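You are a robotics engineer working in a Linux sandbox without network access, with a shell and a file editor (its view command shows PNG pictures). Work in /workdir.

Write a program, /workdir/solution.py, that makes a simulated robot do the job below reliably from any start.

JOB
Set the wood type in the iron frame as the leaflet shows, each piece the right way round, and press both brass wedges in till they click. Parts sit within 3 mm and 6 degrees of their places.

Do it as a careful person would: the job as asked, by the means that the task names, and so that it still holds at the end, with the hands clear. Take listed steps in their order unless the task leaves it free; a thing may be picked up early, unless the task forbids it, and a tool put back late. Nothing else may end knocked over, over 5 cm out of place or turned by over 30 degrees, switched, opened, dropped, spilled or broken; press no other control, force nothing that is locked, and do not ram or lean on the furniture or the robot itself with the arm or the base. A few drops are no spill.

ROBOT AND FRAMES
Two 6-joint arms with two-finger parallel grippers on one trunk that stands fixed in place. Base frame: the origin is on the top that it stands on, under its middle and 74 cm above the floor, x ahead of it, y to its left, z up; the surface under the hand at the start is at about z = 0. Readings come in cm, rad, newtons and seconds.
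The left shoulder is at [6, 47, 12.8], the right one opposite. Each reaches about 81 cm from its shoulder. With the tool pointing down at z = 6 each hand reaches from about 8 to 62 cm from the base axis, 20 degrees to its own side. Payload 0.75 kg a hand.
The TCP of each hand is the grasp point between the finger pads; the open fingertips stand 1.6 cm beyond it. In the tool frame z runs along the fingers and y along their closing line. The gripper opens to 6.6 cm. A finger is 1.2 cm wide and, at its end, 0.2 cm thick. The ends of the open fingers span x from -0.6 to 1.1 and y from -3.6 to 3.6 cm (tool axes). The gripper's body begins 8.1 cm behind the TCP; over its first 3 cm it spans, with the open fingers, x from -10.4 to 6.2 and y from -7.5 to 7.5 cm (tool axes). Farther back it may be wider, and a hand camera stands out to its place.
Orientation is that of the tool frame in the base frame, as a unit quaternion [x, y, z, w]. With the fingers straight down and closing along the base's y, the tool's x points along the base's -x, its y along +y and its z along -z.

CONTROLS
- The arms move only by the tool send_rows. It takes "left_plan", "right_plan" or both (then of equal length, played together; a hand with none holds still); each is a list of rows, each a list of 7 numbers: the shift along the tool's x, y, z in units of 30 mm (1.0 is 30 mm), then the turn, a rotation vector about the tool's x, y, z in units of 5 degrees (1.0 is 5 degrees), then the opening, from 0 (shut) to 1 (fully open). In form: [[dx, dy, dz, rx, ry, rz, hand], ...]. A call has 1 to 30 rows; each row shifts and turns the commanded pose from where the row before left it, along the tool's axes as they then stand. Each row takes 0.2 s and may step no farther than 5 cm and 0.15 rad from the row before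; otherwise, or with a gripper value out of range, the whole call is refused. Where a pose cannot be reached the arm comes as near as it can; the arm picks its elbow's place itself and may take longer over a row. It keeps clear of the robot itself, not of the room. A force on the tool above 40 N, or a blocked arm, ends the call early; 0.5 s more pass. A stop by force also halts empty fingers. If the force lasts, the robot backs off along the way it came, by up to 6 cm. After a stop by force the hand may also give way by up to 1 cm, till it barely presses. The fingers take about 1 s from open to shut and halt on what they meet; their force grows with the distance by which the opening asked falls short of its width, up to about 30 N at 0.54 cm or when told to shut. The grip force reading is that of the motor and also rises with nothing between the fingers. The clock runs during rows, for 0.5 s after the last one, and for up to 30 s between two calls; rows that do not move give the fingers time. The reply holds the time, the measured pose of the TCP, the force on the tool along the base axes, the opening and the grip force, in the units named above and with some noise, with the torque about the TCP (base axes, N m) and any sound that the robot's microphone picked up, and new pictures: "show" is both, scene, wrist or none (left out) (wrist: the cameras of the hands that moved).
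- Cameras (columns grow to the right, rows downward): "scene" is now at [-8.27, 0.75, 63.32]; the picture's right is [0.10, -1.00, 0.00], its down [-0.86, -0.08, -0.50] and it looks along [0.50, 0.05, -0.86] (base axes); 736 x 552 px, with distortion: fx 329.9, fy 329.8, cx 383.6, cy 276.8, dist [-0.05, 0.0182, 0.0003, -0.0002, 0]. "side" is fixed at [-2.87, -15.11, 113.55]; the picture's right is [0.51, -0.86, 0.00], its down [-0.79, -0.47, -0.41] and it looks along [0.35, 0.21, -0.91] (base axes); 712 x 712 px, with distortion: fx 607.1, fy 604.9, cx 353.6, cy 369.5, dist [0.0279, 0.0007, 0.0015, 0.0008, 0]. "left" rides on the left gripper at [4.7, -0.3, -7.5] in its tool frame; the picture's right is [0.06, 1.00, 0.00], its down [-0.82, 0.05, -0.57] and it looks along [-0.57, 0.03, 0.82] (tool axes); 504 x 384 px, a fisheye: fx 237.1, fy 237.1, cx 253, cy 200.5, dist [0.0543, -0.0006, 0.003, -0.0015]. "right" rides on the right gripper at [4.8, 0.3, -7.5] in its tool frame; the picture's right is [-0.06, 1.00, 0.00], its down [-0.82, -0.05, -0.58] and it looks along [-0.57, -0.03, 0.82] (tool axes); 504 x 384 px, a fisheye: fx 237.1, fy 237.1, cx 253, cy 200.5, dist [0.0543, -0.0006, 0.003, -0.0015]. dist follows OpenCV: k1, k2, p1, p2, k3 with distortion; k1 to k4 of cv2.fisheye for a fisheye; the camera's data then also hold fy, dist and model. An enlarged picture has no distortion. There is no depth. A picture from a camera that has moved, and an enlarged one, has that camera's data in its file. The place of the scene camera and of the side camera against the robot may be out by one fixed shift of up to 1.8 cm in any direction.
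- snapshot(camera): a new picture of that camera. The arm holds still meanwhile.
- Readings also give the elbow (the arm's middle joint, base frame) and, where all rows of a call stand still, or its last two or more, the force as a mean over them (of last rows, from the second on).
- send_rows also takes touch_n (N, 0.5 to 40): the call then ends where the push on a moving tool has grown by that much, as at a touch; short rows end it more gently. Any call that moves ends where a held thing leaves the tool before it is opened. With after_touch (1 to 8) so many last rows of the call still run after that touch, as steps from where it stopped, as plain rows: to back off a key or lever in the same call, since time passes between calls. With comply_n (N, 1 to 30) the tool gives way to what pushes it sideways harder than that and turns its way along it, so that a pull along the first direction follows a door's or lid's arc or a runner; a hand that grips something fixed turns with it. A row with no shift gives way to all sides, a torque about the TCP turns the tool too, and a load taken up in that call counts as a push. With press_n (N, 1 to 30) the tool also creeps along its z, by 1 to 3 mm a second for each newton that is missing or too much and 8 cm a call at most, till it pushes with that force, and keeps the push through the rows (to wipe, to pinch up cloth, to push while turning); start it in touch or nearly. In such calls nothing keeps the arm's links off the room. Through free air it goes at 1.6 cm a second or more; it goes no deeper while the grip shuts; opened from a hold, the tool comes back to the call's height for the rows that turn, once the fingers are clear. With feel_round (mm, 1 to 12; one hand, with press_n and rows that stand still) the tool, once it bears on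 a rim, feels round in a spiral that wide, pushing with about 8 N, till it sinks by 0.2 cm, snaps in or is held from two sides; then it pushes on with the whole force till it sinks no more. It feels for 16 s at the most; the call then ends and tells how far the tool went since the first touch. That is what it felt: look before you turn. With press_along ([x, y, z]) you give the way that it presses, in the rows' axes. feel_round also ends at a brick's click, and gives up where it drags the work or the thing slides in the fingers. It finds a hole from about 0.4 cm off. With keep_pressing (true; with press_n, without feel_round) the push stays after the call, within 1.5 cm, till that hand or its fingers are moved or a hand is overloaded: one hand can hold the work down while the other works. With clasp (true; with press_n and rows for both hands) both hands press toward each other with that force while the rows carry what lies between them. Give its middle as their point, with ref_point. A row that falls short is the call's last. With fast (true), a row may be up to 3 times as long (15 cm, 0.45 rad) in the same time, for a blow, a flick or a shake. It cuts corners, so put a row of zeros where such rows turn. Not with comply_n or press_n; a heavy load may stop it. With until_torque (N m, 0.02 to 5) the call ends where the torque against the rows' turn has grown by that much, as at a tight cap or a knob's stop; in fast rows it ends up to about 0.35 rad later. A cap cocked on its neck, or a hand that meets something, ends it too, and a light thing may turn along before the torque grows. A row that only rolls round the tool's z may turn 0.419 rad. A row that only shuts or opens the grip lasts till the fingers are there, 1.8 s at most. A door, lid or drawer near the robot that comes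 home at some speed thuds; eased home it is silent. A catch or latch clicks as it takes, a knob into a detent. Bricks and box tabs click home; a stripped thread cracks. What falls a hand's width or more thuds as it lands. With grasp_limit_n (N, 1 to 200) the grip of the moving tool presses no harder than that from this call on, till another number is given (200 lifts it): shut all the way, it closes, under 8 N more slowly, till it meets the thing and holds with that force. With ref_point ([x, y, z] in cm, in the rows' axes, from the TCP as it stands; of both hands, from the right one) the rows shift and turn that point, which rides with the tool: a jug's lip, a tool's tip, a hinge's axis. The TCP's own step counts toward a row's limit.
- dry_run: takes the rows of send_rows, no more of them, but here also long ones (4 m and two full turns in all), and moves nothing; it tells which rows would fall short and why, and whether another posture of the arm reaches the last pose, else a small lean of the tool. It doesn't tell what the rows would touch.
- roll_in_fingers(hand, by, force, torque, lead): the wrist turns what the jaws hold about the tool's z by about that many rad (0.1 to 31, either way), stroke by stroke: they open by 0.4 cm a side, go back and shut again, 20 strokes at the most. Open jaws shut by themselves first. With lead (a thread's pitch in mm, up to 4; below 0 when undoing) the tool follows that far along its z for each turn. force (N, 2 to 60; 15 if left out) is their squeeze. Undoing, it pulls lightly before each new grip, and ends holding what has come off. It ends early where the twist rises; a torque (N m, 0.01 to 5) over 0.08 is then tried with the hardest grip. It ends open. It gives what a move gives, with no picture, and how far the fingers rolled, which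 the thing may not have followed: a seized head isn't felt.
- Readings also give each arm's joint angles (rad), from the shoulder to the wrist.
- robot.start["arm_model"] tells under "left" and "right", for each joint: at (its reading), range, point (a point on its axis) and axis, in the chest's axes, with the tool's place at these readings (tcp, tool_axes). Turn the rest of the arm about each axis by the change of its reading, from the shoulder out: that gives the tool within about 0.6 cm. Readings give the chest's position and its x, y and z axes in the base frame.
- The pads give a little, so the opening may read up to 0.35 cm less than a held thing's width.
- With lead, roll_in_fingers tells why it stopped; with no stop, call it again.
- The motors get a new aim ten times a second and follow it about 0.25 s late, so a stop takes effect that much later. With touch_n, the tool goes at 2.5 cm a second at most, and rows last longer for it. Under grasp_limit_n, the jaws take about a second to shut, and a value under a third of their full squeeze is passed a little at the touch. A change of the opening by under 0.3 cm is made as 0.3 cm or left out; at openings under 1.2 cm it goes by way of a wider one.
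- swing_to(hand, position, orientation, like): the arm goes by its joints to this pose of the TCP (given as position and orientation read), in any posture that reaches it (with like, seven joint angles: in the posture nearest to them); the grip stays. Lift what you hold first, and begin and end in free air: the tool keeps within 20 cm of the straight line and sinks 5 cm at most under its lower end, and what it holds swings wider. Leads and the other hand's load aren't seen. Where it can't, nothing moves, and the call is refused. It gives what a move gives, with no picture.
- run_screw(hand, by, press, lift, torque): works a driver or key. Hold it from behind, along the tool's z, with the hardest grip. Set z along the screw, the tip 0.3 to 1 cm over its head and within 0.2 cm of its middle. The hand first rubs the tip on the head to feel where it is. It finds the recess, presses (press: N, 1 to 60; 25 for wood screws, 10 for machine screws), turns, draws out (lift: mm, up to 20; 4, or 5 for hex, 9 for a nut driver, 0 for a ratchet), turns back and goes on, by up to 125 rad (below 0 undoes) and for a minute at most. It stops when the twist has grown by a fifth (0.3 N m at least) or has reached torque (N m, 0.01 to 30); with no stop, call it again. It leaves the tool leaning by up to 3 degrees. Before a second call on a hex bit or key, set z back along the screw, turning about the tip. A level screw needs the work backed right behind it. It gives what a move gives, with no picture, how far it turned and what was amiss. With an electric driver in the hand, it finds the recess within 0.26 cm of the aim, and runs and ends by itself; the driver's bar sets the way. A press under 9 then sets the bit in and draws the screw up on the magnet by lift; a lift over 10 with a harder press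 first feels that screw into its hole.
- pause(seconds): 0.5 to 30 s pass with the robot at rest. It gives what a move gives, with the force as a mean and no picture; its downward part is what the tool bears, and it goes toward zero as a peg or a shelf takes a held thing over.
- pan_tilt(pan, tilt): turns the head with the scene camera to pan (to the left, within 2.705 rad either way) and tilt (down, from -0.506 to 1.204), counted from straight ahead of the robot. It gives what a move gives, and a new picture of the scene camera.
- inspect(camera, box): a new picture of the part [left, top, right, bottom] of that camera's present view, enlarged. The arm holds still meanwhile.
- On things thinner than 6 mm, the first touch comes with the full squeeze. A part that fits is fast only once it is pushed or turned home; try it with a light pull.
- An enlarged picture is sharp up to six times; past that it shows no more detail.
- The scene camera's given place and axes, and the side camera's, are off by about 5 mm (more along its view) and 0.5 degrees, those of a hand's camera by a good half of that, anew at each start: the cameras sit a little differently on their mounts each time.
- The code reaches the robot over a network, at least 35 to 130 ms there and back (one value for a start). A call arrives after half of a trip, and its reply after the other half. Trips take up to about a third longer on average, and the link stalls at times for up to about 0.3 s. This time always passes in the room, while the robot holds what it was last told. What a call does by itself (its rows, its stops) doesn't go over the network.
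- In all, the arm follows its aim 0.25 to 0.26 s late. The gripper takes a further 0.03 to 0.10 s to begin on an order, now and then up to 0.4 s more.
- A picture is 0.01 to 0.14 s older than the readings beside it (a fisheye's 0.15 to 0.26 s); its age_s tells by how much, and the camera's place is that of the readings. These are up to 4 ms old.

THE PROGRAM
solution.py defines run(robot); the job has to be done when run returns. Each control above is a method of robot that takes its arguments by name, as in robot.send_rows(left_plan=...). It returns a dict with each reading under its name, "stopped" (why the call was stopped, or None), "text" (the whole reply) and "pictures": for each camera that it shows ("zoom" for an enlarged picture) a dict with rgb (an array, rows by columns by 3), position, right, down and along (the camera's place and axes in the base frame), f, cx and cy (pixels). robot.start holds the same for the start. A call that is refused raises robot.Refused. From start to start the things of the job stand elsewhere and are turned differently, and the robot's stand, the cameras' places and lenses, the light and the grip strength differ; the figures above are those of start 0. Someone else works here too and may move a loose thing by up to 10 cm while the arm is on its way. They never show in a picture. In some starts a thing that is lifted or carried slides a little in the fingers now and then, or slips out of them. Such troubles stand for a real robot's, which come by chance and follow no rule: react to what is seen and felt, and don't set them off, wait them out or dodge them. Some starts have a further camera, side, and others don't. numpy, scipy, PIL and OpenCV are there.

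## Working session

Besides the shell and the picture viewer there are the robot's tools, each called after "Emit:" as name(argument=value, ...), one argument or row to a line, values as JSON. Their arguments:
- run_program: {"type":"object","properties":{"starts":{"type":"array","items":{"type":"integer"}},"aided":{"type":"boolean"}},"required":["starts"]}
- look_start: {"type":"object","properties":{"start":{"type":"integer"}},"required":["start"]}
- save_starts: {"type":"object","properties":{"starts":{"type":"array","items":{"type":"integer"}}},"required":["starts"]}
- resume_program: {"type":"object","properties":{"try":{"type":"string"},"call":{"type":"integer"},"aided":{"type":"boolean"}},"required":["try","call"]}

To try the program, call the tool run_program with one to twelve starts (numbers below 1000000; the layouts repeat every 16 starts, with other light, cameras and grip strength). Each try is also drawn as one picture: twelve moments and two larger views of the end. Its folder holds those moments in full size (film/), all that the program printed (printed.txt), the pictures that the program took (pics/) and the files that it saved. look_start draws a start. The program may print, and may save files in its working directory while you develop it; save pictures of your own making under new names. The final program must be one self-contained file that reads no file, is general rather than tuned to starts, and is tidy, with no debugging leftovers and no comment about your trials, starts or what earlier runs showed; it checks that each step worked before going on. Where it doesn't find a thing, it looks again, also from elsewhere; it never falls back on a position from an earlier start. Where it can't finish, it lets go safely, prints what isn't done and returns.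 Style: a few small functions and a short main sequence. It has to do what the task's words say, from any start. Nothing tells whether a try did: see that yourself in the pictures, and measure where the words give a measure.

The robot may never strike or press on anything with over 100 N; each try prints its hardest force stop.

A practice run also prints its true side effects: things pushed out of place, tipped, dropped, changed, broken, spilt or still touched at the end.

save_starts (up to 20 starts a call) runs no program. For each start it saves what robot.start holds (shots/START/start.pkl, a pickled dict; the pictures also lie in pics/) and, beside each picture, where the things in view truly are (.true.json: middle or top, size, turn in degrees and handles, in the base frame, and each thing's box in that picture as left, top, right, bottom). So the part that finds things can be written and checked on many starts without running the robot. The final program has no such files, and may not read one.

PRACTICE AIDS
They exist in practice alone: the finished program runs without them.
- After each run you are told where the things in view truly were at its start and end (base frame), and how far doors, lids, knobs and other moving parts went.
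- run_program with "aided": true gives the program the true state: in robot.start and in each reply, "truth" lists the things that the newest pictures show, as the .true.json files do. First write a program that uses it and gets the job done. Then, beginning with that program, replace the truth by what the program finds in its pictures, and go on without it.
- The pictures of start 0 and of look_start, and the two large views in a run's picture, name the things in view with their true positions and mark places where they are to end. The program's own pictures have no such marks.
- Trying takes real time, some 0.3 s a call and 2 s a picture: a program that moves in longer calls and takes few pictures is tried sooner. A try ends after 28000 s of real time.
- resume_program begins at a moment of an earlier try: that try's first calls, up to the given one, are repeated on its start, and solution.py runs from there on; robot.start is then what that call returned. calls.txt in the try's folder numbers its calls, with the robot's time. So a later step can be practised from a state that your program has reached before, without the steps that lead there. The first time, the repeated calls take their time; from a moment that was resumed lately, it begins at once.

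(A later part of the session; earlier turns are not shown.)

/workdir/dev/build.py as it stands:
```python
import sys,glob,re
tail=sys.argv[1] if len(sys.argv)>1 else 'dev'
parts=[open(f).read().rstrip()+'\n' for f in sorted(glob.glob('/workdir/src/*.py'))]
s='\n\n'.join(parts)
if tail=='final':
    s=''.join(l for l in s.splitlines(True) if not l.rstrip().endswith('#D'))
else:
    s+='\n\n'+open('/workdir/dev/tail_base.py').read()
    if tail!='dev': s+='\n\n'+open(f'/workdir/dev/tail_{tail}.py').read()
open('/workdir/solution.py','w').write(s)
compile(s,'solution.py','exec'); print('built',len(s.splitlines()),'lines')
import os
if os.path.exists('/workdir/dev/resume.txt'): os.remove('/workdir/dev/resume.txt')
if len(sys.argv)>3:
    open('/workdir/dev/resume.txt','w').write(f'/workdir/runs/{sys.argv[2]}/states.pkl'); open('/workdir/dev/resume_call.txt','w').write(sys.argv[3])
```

View /workdir/runs/025_start103/film.png

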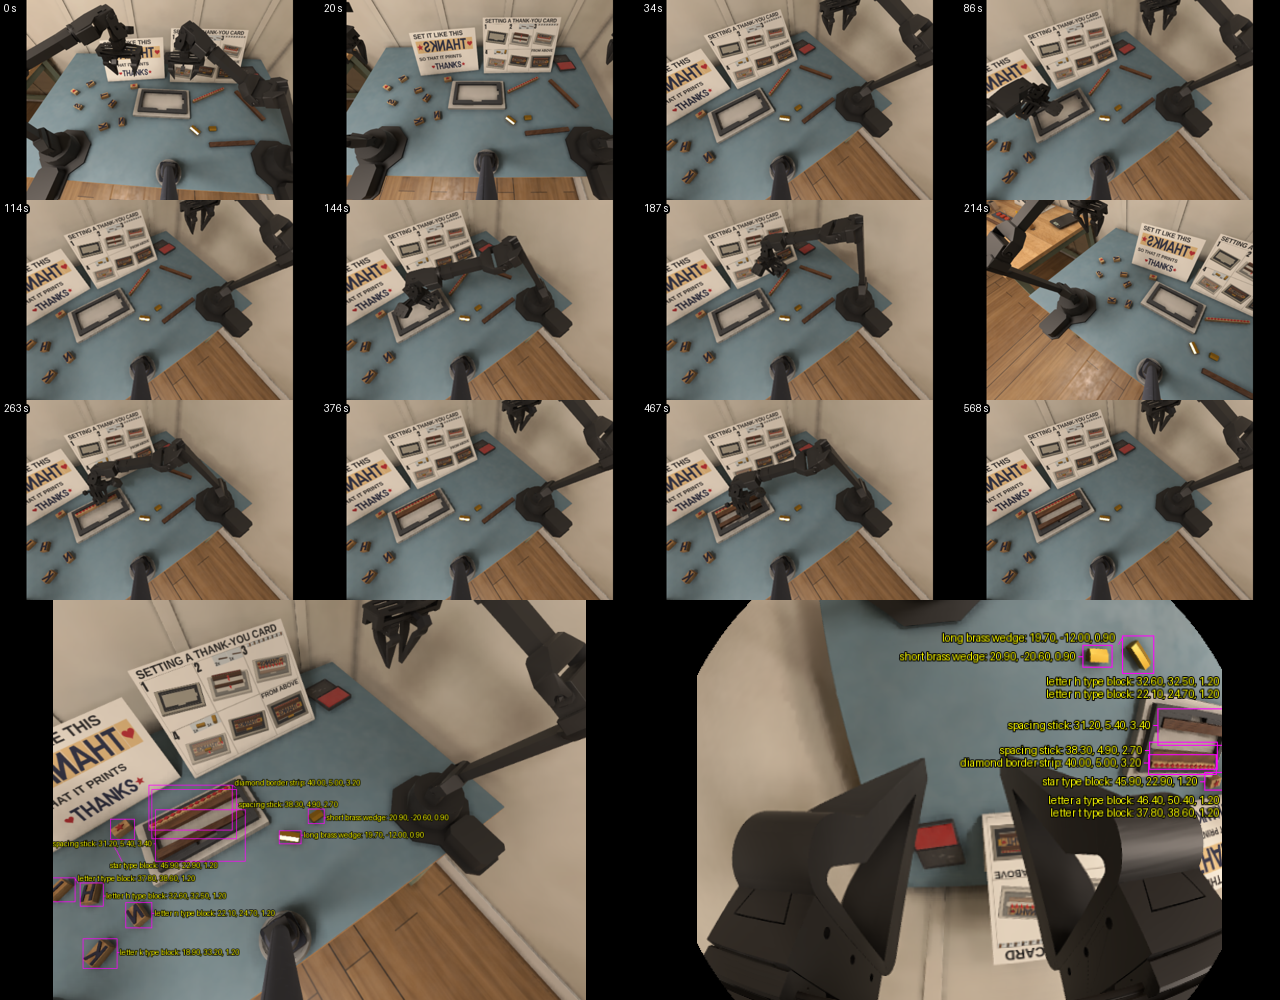

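```bash
cd /workdir; ls runs/025_start103 runs/025_start103/pics | head -80; tail -60 runs/025_start103/calls.txt | cut -c1-220; cat dev/tail_base.py; cat dev/replay.py
```

```text
runs/025_start103:
calls.txt
film
film.png
pics
printed.txt
solution.py

runs/025_start103/pics:
000_left.json
000_left.png
000_right.json
000_right.png
000_scene.json
000_scene.png
000_side.json
000_side.png
008_scene.json
008_scene.png
009_scene.json
009_scene.png
010_zoom.json
010_zoom.png
011_scene.json
011_scene.png
012_zoom.json
012_zoom.png
013_zoom.json
013_zoom.png
014_zoom.json
014_zoom.png
015_zoom.json
015_zoom.png
016_zoom.json
016_zoom.png
017_zoom.json
017_zoom.png
018_zoom.json
018_zoom.png
019_zoom.json
019_zoom.png
020_zoom.json
020_zoom.png
022_zoom.json
022_zoom.png
023_zoom.json
023_zoom.png
024_zoom.json
024_zoom.png
025_zoom.json
025_zoom.png
026_zoom.json
026_zoom.png
027_scene.json
027_scene.png
028_zoom.json
028_zoom.png
029_scene.json
029_scene.png
030_zoom.json
030_zoom.png
031_zoom.json
031_zoom.png
035_zoom.json
035_zoom.png
036_left.json
036_left.png
039_left.json
039_left.png
043_left.json
043_left.png
047_left.json
047_left.png
051_left.json
051_left.png
054_left.json
054_left.png
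057_left.json
057_left.png
061_left.json
186 421.7 s send_rows
187 421.9 s snapshot
188 423.5 s send_rows
189 424.6 s send_rows
190 425.6 s send_rows
191 426.7 s send_rows
192 427.8 s send_rows
193 430.2 s send_rows
194 431.9 s send_rows
195 433.2 s send_rows
196 434.4 s send_rows
197 439.8 s send_rows
198 440.9 s send_rows
199 442.6 s send_rows
200 443.4 s send_rows
201 446.3 s send_rows
202 447.9 s send_rows
203 448.1 s snapshot
204 450.6 s send_rows
205 451.6 s send_rows
206 451.8 s snapshot
207 454.2 s send_rows
208 455.2 s send_rows
209 457.7 s send_rows
210 459.4 s send_rows
211 460.6 s send_rows
212 461.9 s send_rows
213 466.6 s send_rows
214 467.6 s send_rows
215 469.3 s send_rows
216 470.2 s send_rows
217 473.2 s send_rows
218 474.9 s send_rows
219 475.0 s snapshot
220 477.6 s send_rows
221 478.6 s send_rows
222 479.7 s send_rows
223 480.8 s send_rows
224 480.9 s snapshot
225 483.6 s send_rows
226 484.6 s send_rows
227 485.8 s send_rows
228 488.2 s send_rows
229 489.9 s send_rows
230 491.1 s send_rows
231 492.4 s send_rows
232 497.1 s send_rows
233 498.2 s send_rows
234 499.8 s send_rows
235 500.7 s send_rows
236 502.0 s send_rows
237 505.0 s send_rows
238 514.5 s send_rows
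239 523.6 s send_rows
240 532.6 s send_rows
241 541.6 s send_rows
242 550.5 s send_rows
243 557.2 s send_rows
244 563.9 s send_rows
245 567.9 s send_rows
import pickle, traceback, time
_state={'t':0,'n':0,'truth':None}
def _fmt(a):
    if isinstance(a,np.ndarray): return np.array2string(a,precision=2,suppress_small=True,max_line_width=200,separator=' ').replace('\n','')
    if isinstance(a,(float,np.floating)): return '%.2f'%a
    return str(a)
_out=open('trace.txt','w')
def trace(*a): print('[%d %.0f]'%(_state['n'],_state['t']),*map(_fmt,a),file=_out,flush=True)
class Log:
    def __init__(s,robot):
        s.r=robot; s.log=[]; s.start=robot.start; s.Refused=robot.Refused; s.add('start',{},robot.start)
    def add(s,name,kw,r):
        d={k:v for k,v in r.items() if k!='pictures'}
        d['pictures']={c:{k:v for k,v in p.items() if k!='rgb'} for c,p in r.get('pictures',{}).items()}
        s.log.append((name,kw,d)); _state['t']=r.get('t',_state['t']); _state['n']=len(s.log)-1
        if r.get('truth'): _state['truth']=r['truth']
        for k in r:
            if 'sound' in k and r[k]: trace('SOUND',r[k])
    def __getattr__(s,name):
        def f(**kw):
            r=getattr(s.r,name)(**kw); s.add(name,kw,r); return r
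        return f
def truth(bench,arm,piece):
    if 'truth' not in arm.robot.start: return
    r={'truth':_state['truth']}; key=piece.name.replace(' block',' type').replace('far ','').replace('near ','').replace('diamond ','').replace(' wedge',' brass').lower()
    at=(arm.pose@arm.hold if arm.held is piece else piece.pose)[:3,3]
    ts=sorted((t for t in r['truth'] if (' '+key) in ' '+t['name']),key=lambda t:np.linalg.norm(t['centre']-at))
    if ts: trace('   TRUE',ts[0]['name'],ts[0]['centre'],ts[0]['yaw'],'tilt',ts[0]['tilt'],'true-believed',bench.frame[:3,:3].T@(ts[0]['centre']-at))
import os
RESUME='/workdir/dev/resume.txt'
_resume=pickle.load(open(open(RESUME).read().strip(),'rb')) if os.path.exists(RESUME) else None
_saved={}
def save_state(bench):
    names=[p.name for p in bench.pieces]
    st=dict(bench={k:v for k,v in vars(bench).items() if k not in('robot','pieces','arms')},
        pieces=[{k:v for k,v in vars(p).items() if k not in('shape','cover','in_hand','failed')} for p in bench.pieces],
        arms=[{k:(v.name if k=='held' and v else v) for k,v in vars(a).items() if k!='robot'} for a in bench.arms],
        start={k:v for k,v in bench.robot.start.items() if k!='truth'})
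    st['start']['pictures']={c:dict(p,rgb=np.zeros_like(p['rgb'][:,:,:3]) if 0 else p['rgb']) for c,p in st['start']['pictures'].items() if c in('left','right')}
    _saved[_state['n']+_offset]=pickle.dumps({k:v for k,v in st.items() if k!='start'}); _saved['start']=st['start']
_offset=0
if _resume:
    _n=int(open('/workdir/dev/resume_call.txt').read()); _offset=_n
    _st=pickle.loads(_resume[_n]); _init=Bench.__init__; _ready=get_ready
    def _restore(s,robot):
        now=robot.start; robot.start=_resume['start']; _init(s,robot); vars(s).update(_st['bench'])
        for p,d in zip(s.pieces,_st['pieces']): vars(p).update({k:v for k,v in d.items() if k not in('goal','seat','hull','size')})
        for a,d in zip(s.arms,_st['arms']):
            vars(a).update(d); a.held=next((p for p in s.pieces if p.name==d['held']),None)
        if 'truth' in now: robot.start=dict(robot.start,truth=now['truth'])
    Bench.__init__=_restore
    def get_ready(bench):
        global get_ready
        get_ready=_ready
_main=globals().get('run')
_keep={}
def keep(name,*a): _keep.setdefault(name,[]).append((_state['n'],)+a)
def run(robot):
    L=Log(robot); t0=time.process_time()
    try: _main(L)
    except Exception: traceback.print_exc(file=__import__('sys').stdout)
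    finally:
        pickle.dump(_saved,open('states.pkl','wb')); pickle.dump(L.log,open('log.pkl','wb')); pickle.dump(_keep,open("keep.pkl","wb")); trace('cpu',time.process_time()-t0)
"""Replay logged runs through their own solution.py and record the state before each look."""
import sys,os,glob,pickle,numpy as np
sys.path.insert(0,'/workdir/dev')
from util import load_run
class Done(BaseException): pass
class Fake:
    class Refused(Exception): pass
    def __init__(s,log): s.log=log; s.n=0; s.start=log[0][2]
    def __getattr__(s,name):
        def f(**kw):
            s.n+=1
            if s.n>=len(s.log): raise Done()
            assert s.log[s.n][0]==name,(s.n,name,s.log[s.n][0])
            return s.log[s.n][2]
        return f
def state(bench):
    return pickle.dumps(dict(bench={k:v for k,v in vars(bench).items() if k not in('robot','pieces','arms','heights')},
        pieces=[{k:v for k,v in vars(p).items() if k in('pose','moves')} for p in bench.pieces],
        arms=[{k:(v.name if k=='held' and v else v) for k,v in vars(a).items() if k not in('robot','sightings')} for a in bench.arms]))
def replay(run):
    log=load_run(run); robot=Fake(log); G={'__name__':'sol'}; os.chdir('/tmp/rp'); cases=[]
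    src=open(run+'/solution.py').read(); tail=next((src[src.index(k):] for k in ('# topple some','# drop some') if k in src),''); src=src[:src.index('import pickle, traceback')]
    G.update(trace=lambda *a:None,keep=lambda *a:None,truth=lambda *a:None,save_state=lambda *a:None)
    exec(src,G); B={}
    def wrap(name):
        f=G[name]
        def g(bench,arm,*a,**k):
            c=dict(kind=name,n=robot.n+(name=='sight_piece'),state=state(bench),arm=arm.side,caller=sys._getframe(1).f_code.co_name,kw=k)
            if name=='sight_piece': c.update(piece=a[0].name,slide=a[1])
            r=f(bench,arm,*a,**k); c.update(result=getattr(r,"share",r),after=state(bench)); cases.append(c); return r
        G[name]=g
    wrap('sight_piece'); wrap('sight_held')
    def wrapm(name):
        f=getattr(G['Bench'],name)
        def g(bench,*a,**k):
            B['b']=bench; c=dict(kind=name,n=robot.n+1,state=state(bench)); cases.append(c); r=f(bench,*a,**k); c.update(after=state(bench)); return r
        setattr(G['Bench'],name,g)
    wrapm('check_frame'); wrapm('survey')
    m=G['next_move']
    def nm(bench,piece):
        cases.append(dict(kind='next_move',n=robot.n,state=state(bench),piece=piece.name)); return m(bench,piece)
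    G['next_move']=nm
    G['_main']=G['run']; exec(tail,G)
    try: G['_main'](robot)
    except (Done,Exception) as e: print('ended',type(e).__name__,str(e)[:60])
    print(run,robot.n,len(log),len(cases))
    pickle.dump(dict(cases=cases,heights=B['b'].heights),open('/workdir/dev/cases/'+os.path.basename(run)+'.pkl','wb'))
if __name__=='__main__':
    for run in sorted(sum((glob.glob('/workdir/runs/'+a+'*') for a in sys.argv[1:]),[])): replay(run)
```

```bash
cd /workdir && python dev/build.py
```

```text
built 1935 lines
```

Emit:
run_program(
  starts=[103],
  aided=true,
)

```text
start 103: the program ran to its end; ended at 1218 s after 554 calls; force stops 0; side effects: none; picture: runs/026_start103/film.png
truly, at the start (base frame, cm): star type block middle [45.9, 22.9, 1.2], turned -166.0 degrees; letter s type block middle [29.6, 51.0, 1.2], turned -19.0 degrees; letter k type block middle [18.9, 33.2, 1.2], turned -153.0 degrees; letter n type block middle [22.1, 24.7, 1.2], turned 104.0 degrees; letter a type block middle [46.4, 50.4, 1.2], turned -133.0 degrees; letter h type block middle [32.6, 32.5, 1.2], turned -113.0 degrees; letter t type block middle [37.8, 38.6, 1.2], turned 27.0 degrees; heart type block middle [39.7, 57.7, 1.2], turned 154.0 degrees; diamond border strip middle [41.9, -21.3, 1.2], turned 119.0 degrees; spacing stick middle [14.1, -28.9, 0.7], turned -85.0 degrees; spacing stick middle [36.6, -43.2, 0.7], turned -151.0 degrees; long brass wedge middle [19.7, -12.0, 0.9], turned 48.0 degrees; short brass wedge middle [20.9, -20.6, 0.9], turned -176.0 degrees; leaflet middle [61.7, -19.2, 13.3], turned -88.0 degrees; type layout card middle [60.0, 23.8, 10.7], turned -82.0 degrees
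truly, at the end (base frame, cm): star type block middle [35.2, 14.5, 3.2], turned -90.0 degrees; letter s type block middle [35.2, 12.1, 3.2], turned -90.0 degrees; letter k type block middle [35.1, 9.5, 3.2], turned -90.0 degrees; letter n type block middle [35.1, 6.8, 3.2], turned 90.0 degrees; letter a type block middle [35.1, 3.9, 3.2], turned -90.0 degrees; letter h type block middle [35.1, 1.1, 3.2], turned -90.0 degrees; letter t type block middle [35.1, -1.4, 3.2], turned -90.0 degrees; heart type block middle [35.1, -3.7, 3.2], turned -90.0 degrees; diamond border strip middle [40.0, 5.0, 3.2], turned -90.0 degrees; spacing stick middle [32.0, 5.0, 2.7], turned 90.0 degrees; spacing stick middle [38.3, 5.0, 2.7], turned -90.0 degrees; long brass wedge middle [30.0, 5.0, 3.1], turned 90.0 degrees; short brass wedge middle [35.1, -5.9, 3.1], turned -90.0 degrees
Looking again, because the diamond strip is not where it was.
The type is set, and both wedges have clicked.
```

```bash
cd /workdir && sed -n 165,190p runs/025_start103/calls.txt; ls runs/025_start103/pics | grep png | tail -22 | tr '\n' ' '; cat dev/show.py; grep -v -e match -e route -e settle -e "  check " -e merits runs/026_start103/trace.txt | sed -n '/MOVE near/,/in frame near/p' | cut -c1-230
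```

```text
165 357.7 s send_rows
166 358.8 s send_rows
167 363.2 s send_rows
168 364.5 s send_rows
169 366.5 s send_rows
170 373.3 s send_rows
171 375.6 s send_rows
172 382.2 s send_rows
173 385.7 s send_rows
174 385.8 s snapshot
175 389.6 s send_rows
176 389.8 s snapshot
177 391.5 s send_rows
178 393.2 s send_rows
179 396.9 s send_rows
180 403.5 s send_rows
181 410.2 s send_rows
182 411.4 s send_rows
183 411.6 s snapshot
184 418.4 s send_rows
185 420.7 s send_rows
186 421.7 s send_rows
187 421.9 s snapshot
188 423.5 s send_rows
189 424.6 s send_rows
190 425.6 s send_rows
121_scene.png 122_zoom.png 123_zoom.png 127_right.png 129_right.png 136_right.png 138_right.png 151_right.png 154_right.png 156_right.png 162_right.png 168_right.png 182_right.png 189_left.png 205_right.png 207_right.png 215_right.png 220_right.png 237_right.png 240_right.png 254_right.png 259_right.png import sys
from util import *
run=sys.argv[1]; ims=[]
for k in sys.argv[2:]:
    for f in sorted(glob.glob(f'/workdir/runs/{run}/pics/{int(k):03d}_*.png')):
        im=np.array(Image.open(f).convert('RGB')); im=cv2.resize(im,(504,384),interpolation=cv2.INTER_AREA)
        cv2.putText(im,k,(5,20),0,0.7,(255,255,0),2); ims.append(im)
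save(grid(ims,min(3,len(ims))))
[178 400] MOVE near stick right final 0.77 3.70 11.00 11.00
[183 419] piece near stick 0.82 258 1.00 [ 15.04 -29.54   0.71] [ 0.12 -0.08  0.  ]
[189 427] piece near stick 0.81 233 1.00 [ 15.   -29.43   0.71] [-0.04  0.11  0.  ]
[191 430] gripped near stick 1.98 2.10 [-0.07 -0.08  0.03  0.06  0.11 -0.04]
[196 448]    slip? 0.49 118 0.82 205
[196 448] held near stick 0.82 205 [  0.04  -0.01   0.39  -0.04 -13.77   0.27]
[199 458]    slip? 0.70 174 0.59 124
[199 458] held near stick 0.70 174 [ 0.01  0.02  0.03 -0.01 -0.03 -0.05]
[199 458] frame right 0.75 147 [ 0.01 -0.   -0.03  0.31  0.03  0.  ]
[201 461] touch [ 0.33  0.17 -0.06] [-1.52  1.12  1.13] aim [-1.43  1.    1.15] [-3.9 -6.   7. ] 1.38
[201 461]    TRUE spacing stick [32.2, 6.3, 3.4] 90.00 tilt 4 true-believed [-0.21 -1.02 -0.43]
[202 463]    wall? 1.00 0.05 [ 6.5 12.1 -2. ]
[203 464]    wall? 1.50 0.22 [ 5.5 11.8 -2.8]
[204 466]    wall? 2.00 0.69 [ 9.1 17.4 -4.9]
[205 471] touch [0.46 0.33 1.14] [0.03 0.62 0.41] aim [0.45 1.   0.4 ] [-5.8 -8.6  3. ] 1.37
[205 471]    TRUE spacing stick [31.7, 5.0, 2.7] 91.00 tilt 1 true-believed [-0.46 -1.02 -0.41]
[206 472] touch [0.06 0.14 0.81] [-0.03  0.81  0.38] aim [-0.   1.   0.2] [ -9.6 -15.6   7.3] 1.35
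[206 472]    TRUE spacing stick [31.9, 5.0, 2.7] 91.00 tilt 0 true-believed [-0.41 -1.   -0.38]
[207 474] touch [0.75 0.22 0.49] [0.02 0.18 0.41] aim [-0.   -0.2   0.15] [ 7.  11.1 -2.2] 1.38
[207 474]    TRUE spacing stick [31.2, 4.9, 2.7] 91.00 tilt 1 true-believed [-0.35 -1.07 -0.41]
[208 475] touch [0.42 0.48 0.15] [-0.06  0.12  0.4 ] aim [ 0.   -0.1  -0.05] [-0.6 -5.9 11.1] 1.39
[208 475]    TRUE spacing stick [31.2, 5.0, 2.7] 90.00 tilt 0 true-believed [-0.37 -1.01 -0.4 ]
[211 478] piece near stick 0.80 285 0.97 [32.18  4.62  2.68] [-0.03 -0.01 -0.02]
[211 478] in frame near stick [-0.05 -0.76 -0.02  0.    0.   -0.07]
```

```bash
cd /workdir/dev && python show.py 025_start103 205 207 215 220 237 240 254 259 && cd .. && ls runs/025_start103/film
```

```text
00_0s.png
01_20s.png
02_34s.png
03_86s.png
04_114s.png
05_144s.png
06_187s.png
07_214s.png
08_263s.png
09_376s.png
10_467s.png
11_568s.png
```

View /workdir/pics/a.png

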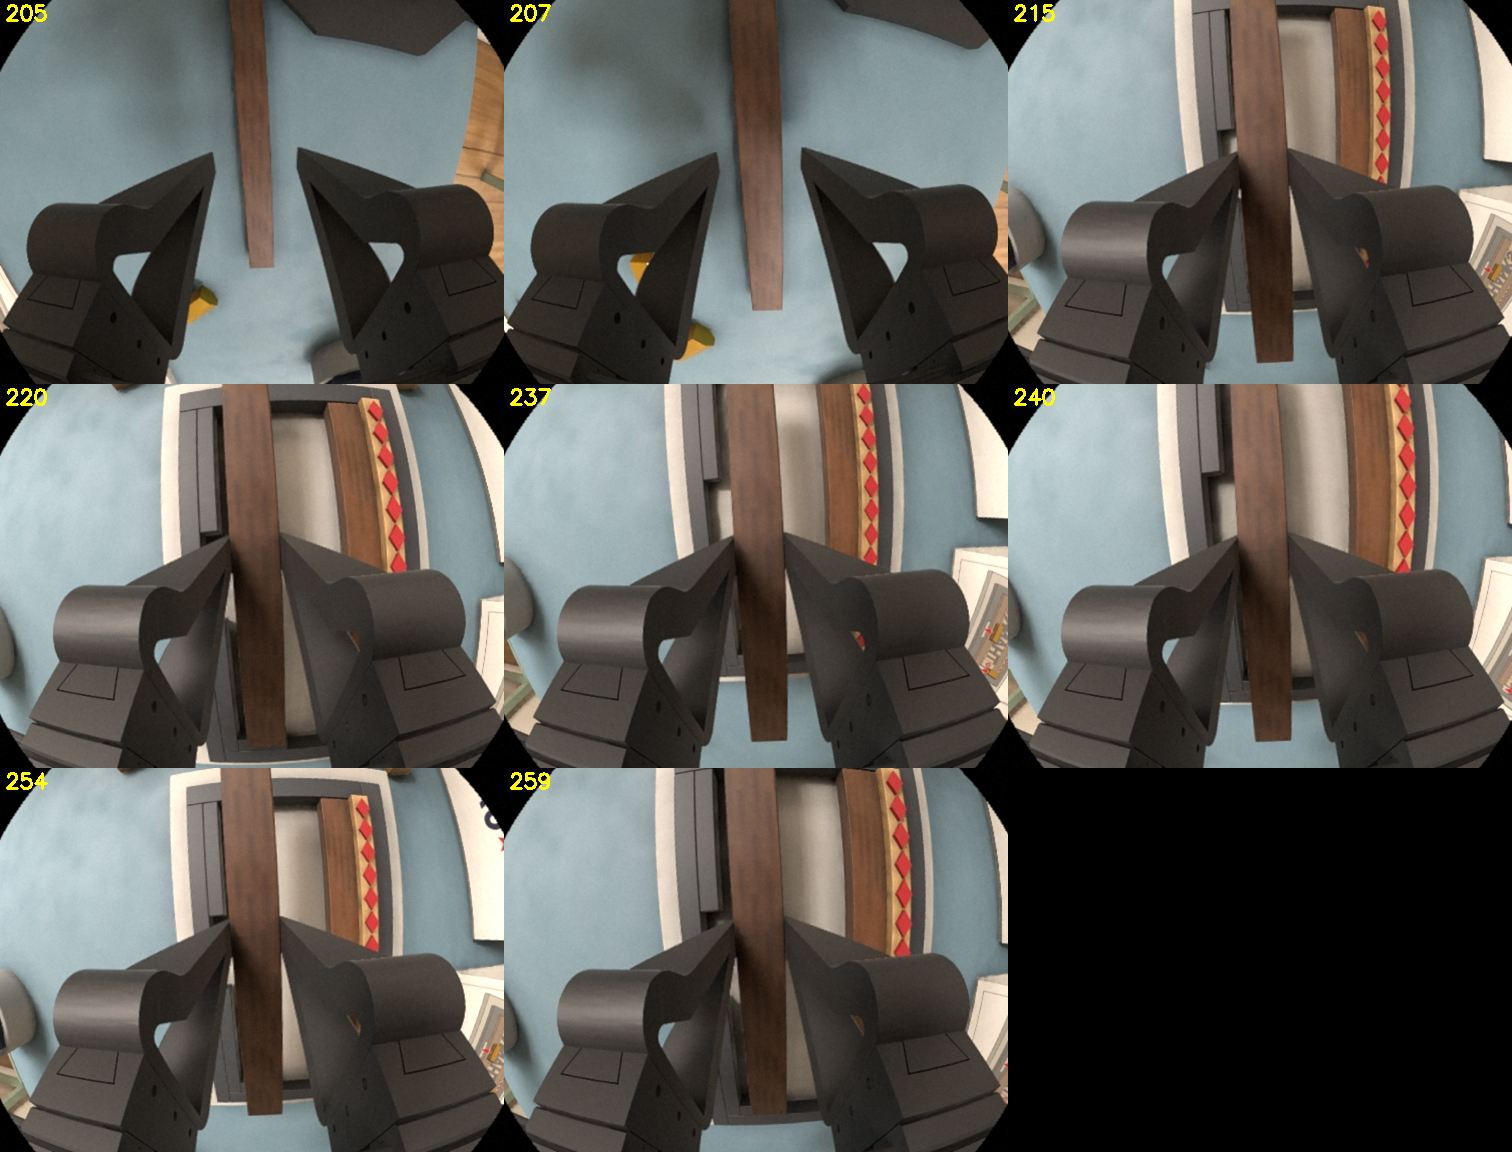

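```bash
cd /workdir && cat > solution.py <<'E'
import numpy as np
from scipy.spatial.transform import Rotation
def run(robot):
    r=robot.pause(seconds=0.5)
    s=robot.snapshot(camera='right')
    R=Rotation.from_quat(r['right_orientation']).as_matrix()
    print(r['right_position'],np.round(R,3).tolist(),r['right_width'],r['right_force'])
    for t in s.get('truth',[]):
        if 'stick' in t['name']: print({k:v for k,v in t.items() if k not in('box',)})
E
```

```text
(no output)
```

Emit:
resume_program(
  try="025_start103",
  call=187,
  aided=true,
)

```text
start 103: the program ran to its end; ended at 423 s after 2 calls; force stops 0; side effects: ty stick is still touched; picture: runs/027_start103/film.png
truly, at the start (base frame, cm): star type block middle [45.9, 22.9, 1.2], turned -166.0 degrees; letter s type block middle [29.6, 51.0, 1.2], turned -19.0 degrees; letter k type block middle [18.9, 33.2, 1.2], turned -153.0 degrees; letter n type block middle [22.1, 24.7, 1.2], turned 104.0 degrees; letter a type block middle [46.4, 50.4, 1.2], turned -133.0 degrees; letter h type block middle [32.6, 32.5, 1.2], turned -113.0 degrees; letter t type block middle [37.8, 38.6, 1.2], turned 27.0 degrees; heart type block middle [39.7, 57.7, 1.2], turned 154.0 degrees; diamond border strip middle [41.9, -21.3, 1.2], turned 119.0 degrees; spacing stick middle [14.1, -28.9, 0.7], turned -85.0 degrees; spacing stick middle [36.6, -43.2, 0.7], turned -151.0 degrees; long brass wedge middle [19.7, -12.0, 0.9], turned 48.0 degrees; short brass wedge middle [20.9, -20.6, 0.9], turned -176.0 degrees; leaflet middle [61.7, -19.2, 13.3], turned -88.0 degrees; type layout card middle [60.0, 23.8, 10.7], turned -82.0 degrees
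truly, at the end (base frame, cm): star type block middle [45.9, 22.9, 1.2], turned -166.0 degrees; letter s type block middle [29.6, 51.0, 1.2], turned -19.0 degrees; letter k type block middle [18.9, 33.2, 1.2], turned -153.0 degrees; letter n type block middle [22.1, 24.7, 1.2], turned 104.0 degrees; letter a type block middle [46.4, 50.4, 1.2], turned -133.0 degrees; letter h type block middle [32.6, 32.5, 1.2], turned -113.0 degrees; letter t type block middle [37.8, 38.6, 1.2], turned 27.0 degrees; heart type block middle [39.7, 57.7, 1.2], turned 154.0 degrees; diamond border strip middle [40.0, 5.0, 3.2], turned 90.0 degrees; spacing stick middle [32.1, 6.1, 5.8], turned 89.0 degrees; spacing stick middle [38.3, 4.9, 2.7], turned -90.0 degrees; long brass wedge middle [19.7, -12.0, 0.9], turned 48.0 degrees; short brass wedge middle [20.9, -20.6, 0.9], turned -176.0 degrees; type layout card middle [60.0, 23.8, 10.7], turned -82.0 degrees; leaflet middle [61.7, -19.2, 13.3], turned -88.0 degrees
[31.95, 5.49, 7.27] [[-0.043, 0.999, 0.011], [0.847, 0.03, 0.53], [0.53, 0.032, -0.848]] 2.0 [6.2, 9.3, -2.1]
{'name': 'spacing stick', 'centre': [32.1, 6.1, 5.8], 'size': [21.4, 2.1, 1.4], 'yaw': 89.0, 'tilt': 6, 'foot_top_z': [4.0, 7.5]}
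{'name': 'spacing stick', 'centre': [38.3, 4.9, 2.7], 'size': [21.4, 2.1, 1.4], 'yaw': -90.0, 'tilt': 0, 'foot_top_z': [2.0, 3.4]}
```

Emit:
resume_program(
  try="025_start103",
  call=193,
  aided=true,
)

```text
start 103: the program ran to its end; ended at 432 s after 2 calls; force stops 0; side effects: ty stick is still touched; picture: runs/028_start103/film.png
truly, at the start (base frame, cm): star type block middle [45.9, 22.9, 1.2], turned -166.0 degrees; letter s type block middle [29.6, 51.0, 1.2], turned -19.0 degrees; letter k type block middle [18.9, 33.2, 1.2], turned -153.0 degrees; letter n type block middle [22.1, 24.7, 1.2], turned 104.0 degrees; letter a type block middle [46.4, 50.4, 1.2], turned -133.0 degrees; letter h type block middle [32.6, 32.5, 1.2], turned -113.0 degrees; letter t type block middle [37.8, 38.6, 1.2], turned 27.0 degrees; heart type block middle [39.7, 57.7, 1.2], turned 154.0 degrees; diamond border strip middle [41.9, -21.3, 1.2], turned 119.0 degrees; spacing stick middle [14.1, -28.9, 0.7], turned -85.0 degrees; spacing stick middle [36.6, -43.2, 0.7], turned -151.0 degrees; long brass wedge middle [19.7, -12.0, 0.9], turned 48.0 degrees; short brass wedge middle [20.9, -20.6, 0.9], turned -176.0 degrees; leaflet middle [61.7, -19.2, 13.3], turned -88.0 degrees; type layout card middle [60.0, 23.8, 10.7], turned -82.0 degrees
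truly, at the end (base frame, cm): star type block middle [45.9, 22.9, 1.2], turned -166.0 degrees; letter s type block middle [29.6, 51.0, 1.2], turned -19.0 degrees; letter k type block middle [18.9, 33.2, 1.2], turned -153.0 degrees; letter n type block middle [22.1, 24.7, 1.2], turned 104.0 degrees; letter a type block middle [46.4, 50.4, 1.2], turned -133.0 degrees; letter h type block middle [32.6, 32.5, 1.2], turned -113.0 degrees; letter t type block middle [37.8, 38.6, 1.2], turned 27.0 degrees; heart type block middle [39.7, 57.7, 1.2], turned 154.0 degrees; diamond border strip middle [40.0, 5.0, 3.2], turned 90.0 degrees; spacing stick middle [32.2, 6.2, 3.4], turned 90.0 degrees; spacing stick middle [38.3, 4.9, 2.7], turned -90.0 degrees; long brass wedge middle [19.7, -12.0, 0.9], turned 48.0 degrees; short brass wedge middle [20.9, -20.6, 0.9], turned -176.0 degrees; type layout card middle [60.0, 23.8, 10.7], turned -82.0 degrees; leaflet middle [61.7, -19.2, 13.3], turned -88.0 degrees
[32.05, 5.69, 4.97] [[-0.057, 0.998, 0.021], [0.863, 0.039, 0.504], [0.502, 0.047, -0.863]] 1.98 [-0.5, 0.1, 7.1]
{'name': 'spacing stick', 'centre': [32.2, 6.2, 3.4], 'size': [21.4, 2.1, 1.4], 'yaw': 90.0, 'tilt': 4, 'foot_top_z': [2.0, 4.9]}
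{'name': 'spacing stick', 'centre': [38.3, 4.9, 2.7], 'size': [21.4, 2.1, 1.4], 'yaw': -90.0, 'tilt': 0, 'foot_top_z': [2.0, 3.4]}
```

Emit:
resume_program(
  try="025_start103",
  call=196,
  aided=true,
)

```text
start 103: the program ran to its end; ended at 436 s after 2 calls; force stops 0; side effects: ty stick is still touched; picture: runs/029_start103/film.png
truly, at the start (base frame, cm): star type block middle [45.9, 22.9, 1.2], turned -166.0 degrees; letter s type block middle [29.6, 51.0, 1.2], turned -19.0 degrees; letter k type block middle [18.9, 33.2, 1.2], turned -153.0 degrees; letter n type block middle [22.1, 24.7, 1.2], turned 104.0 degrees; letter a type block middle [46.4, 50.4, 1.2], turned -133.0 degrees; letter h type block middle [32.6, 32.5, 1.2], turned -113.0 degrees; letter t type block middle [37.8, 38.6, 1.2], turned 27.0 degrees; heart type block middle [39.7, 57.7, 1.2], turned 154.0 degrees; diamond border strip middle [41.9, -21.3, 1.2], turned 119.0 degrees; spacing stick middle [14.1, -28.9, 0.7], turned -85.0 degrees; spacing stick middle [36.6, -43.2, 0.7], turned -151.0 degrees; long brass wedge middle [19.7, -12.0, 0.9], turned 48.0 degrees; short brass wedge middle [20.9, -20.6, 0.9], turned -176.0 degrees; leaflet middle [61.7, -19.2, 13.3], turned -88.0 degrees; type layout card middle [60.0, 23.8, 10.7], turned -82.0 degrees
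truly, at the end (base frame, cm): star type block middle [45.9, 22.9, 1.2], turned -166.0 degrees; letter s type block middle [29.6, 51.0, 1.2], turned -19.0 degrees; letter k type block middle [18.9, 33.2, 1.2], turned -153.0 degrees; letter n type block middle [22.1, 24.7, 1.2], turned 104.0 degrees; letter a type block middle [46.4, 50.4, 1.2], turned -133.0 degrees; letter h type block middle [32.6, 32.5, 1.2], turned -113.0 degrees; letter t type block middle [37.8, 38.6, 1.2], turned 27.0 degrees; heart type block middle [39.7, 57.7, 1.2], turned 154.0 degrees; diamond border strip middle [40.0, 5.0, 3.2], turned 90.0 degrees; spacing stick middle [31.8, 4.9, 4.0], turned 91.0 degrees; spacing stick middle [38.3, 4.9, 2.7], turned -90.0 degrees; long brass wedge middle [19.7, -12.0, 0.9], turned 48.0 degrees; short brass wedge middle [20.9, -20.6, 0.9], turned -176.0 degrees; type layout card middle [60.0, 23.8, 10.7], turned -82.0 degrees; leaflet middle [61.7, -19.2, 13.3], turned -88.0 degrees
[31.64, 4.32, 5.53] [[-0.084, 0.996, 0.022], [0.854, 0.06, 0.518], [0.514, 0.062, -0.855]] 2.0 [6.5, 18.1, -2.9]
{'name': 'spacing stick', 'centre': [31.8, 4.9, 4.0], 'size': [21.4, 2.1, 1.4], 'yaw': 91.0, 'tilt': 7, 'foot_top_z': [2.1, 6.0]}
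{'name': 'spacing stick', 'centre': [38.3, 4.9, 2.7], 'size': [21.4, 2.1, 1.4], 'yaw': -90.0, 'tilt': 0, 'foot_top_z': [2.0, 3.4]}
```

Emit:
resume_program(
  try="025_start103",
  call=200,
  aided=true,
)

```text
start 103: the program ran to its end; ended at 445 s after 2 calls; force stops 0; side effects: ty stick is still touched; picture: runs/030_start103/film.png
truly, at the start (base frame, cm): star type block middle [45.9, 22.9, 1.2], turned -166.0 degrees; letter s type block middle [29.6, 51.0, 1.2], turned -19.0 degrees; letter k type block middle [18.9, 33.2, 1.2], turned -153.0 degrees; letter n type block middle [22.1, 24.7, 1.2], turned 104.0 degrees; letter a type block middle [46.4, 50.4, 1.2], turned -133.0 degrees; letter h type block middle [32.6, 32.5, 1.2], turned -113.0 degrees; letter t type block middle [37.8, 38.6, 1.2], turned 27.0 degrees; heart type block middle [39.7, 57.7, 1.2], turned 154.0 degrees; diamond border strip middle [41.9, -21.3, 1.2], turned 119.0 degrees; spacing stick middle [14.1, -28.9, 0.7], turned -85.0 degrees; spacing stick middle [36.6, -43.2, 0.7], turned -151.0 degrees; long brass wedge middle [19.7, -12.0, 0.9], turned 48.0 degrees; short brass wedge middle [20.9, -20.6, 0.9], turned -176.0 degrees; leaflet middle [61.7, -19.2, 13.3], turned -88.0 degrees; type layout card middle [60.0, 23.8, 10.7], turned -82.0 degrees
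truly, at the end (base frame, cm): star type block middle [45.9, 22.9, 1.2], turned -166.0 degrees; letter s type block middle [29.6, 51.0, 1.2], turned -19.0 degrees; letter k type block middle [18.9, 33.2, 1.2], turned -153.0 degrees; letter n type block middle [22.1, 24.7, 1.2], turned 104.0 degrees; letter a type block middle [46.4, 50.4, 1.2], turned -133.0 degrees; letter h type block middle [32.6, 32.5, 1.2], turned -113.0 degrees; letter t type block middle [37.8, 38.6, 1.2], turned 27.0 degrees; heart type block middle [39.7, 57.7, 1.2], turned 154.0 degrees; diamond border strip middle [40.0, 5.0, 3.2], turned 90.0 degrees; spacing stick middle [31.6, 5.0, 2.7], turned 89.0 degrees; spacing stick middle [38.3, 4.9, 2.7], turned -90.0 degrees; long brass wedge middle [19.7, -12.0, 0.9], turned 48.0 degrees; short brass wedge middle [20.9, -20.6, 0.9], turned -176.0 degrees; type layout card middle [60.0, 23.8, 10.7], turned -82.0 degrees; leaflet middle [61.7, -19.2, 13.3], turned -88.0 degrees
[31.39, 4.6, 4.27] [[-0.052, 0.998, 0.026], [0.905, 0.036, 0.423], [0.422, 0.046, -0.906]] 1.98 [2.0, -1.3, 13.6]
{'name': 'spacing stick', 'centre': [31.6, 5.0, 2.7], 'size': [21.4, 2.1, 1.4], 'yaw': 89.0, 'tilt': 0, 'foot_top_z': [2.0, 3.4]}
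{'name': 'spacing stick', 'centre': [38.3, 4.9, 2.7], 'size': [21.4, 2.1, 1.4], 'yaw': -90.0, 'tilt': 0, 'foot_top_z': [2.0, 3.4]}
```

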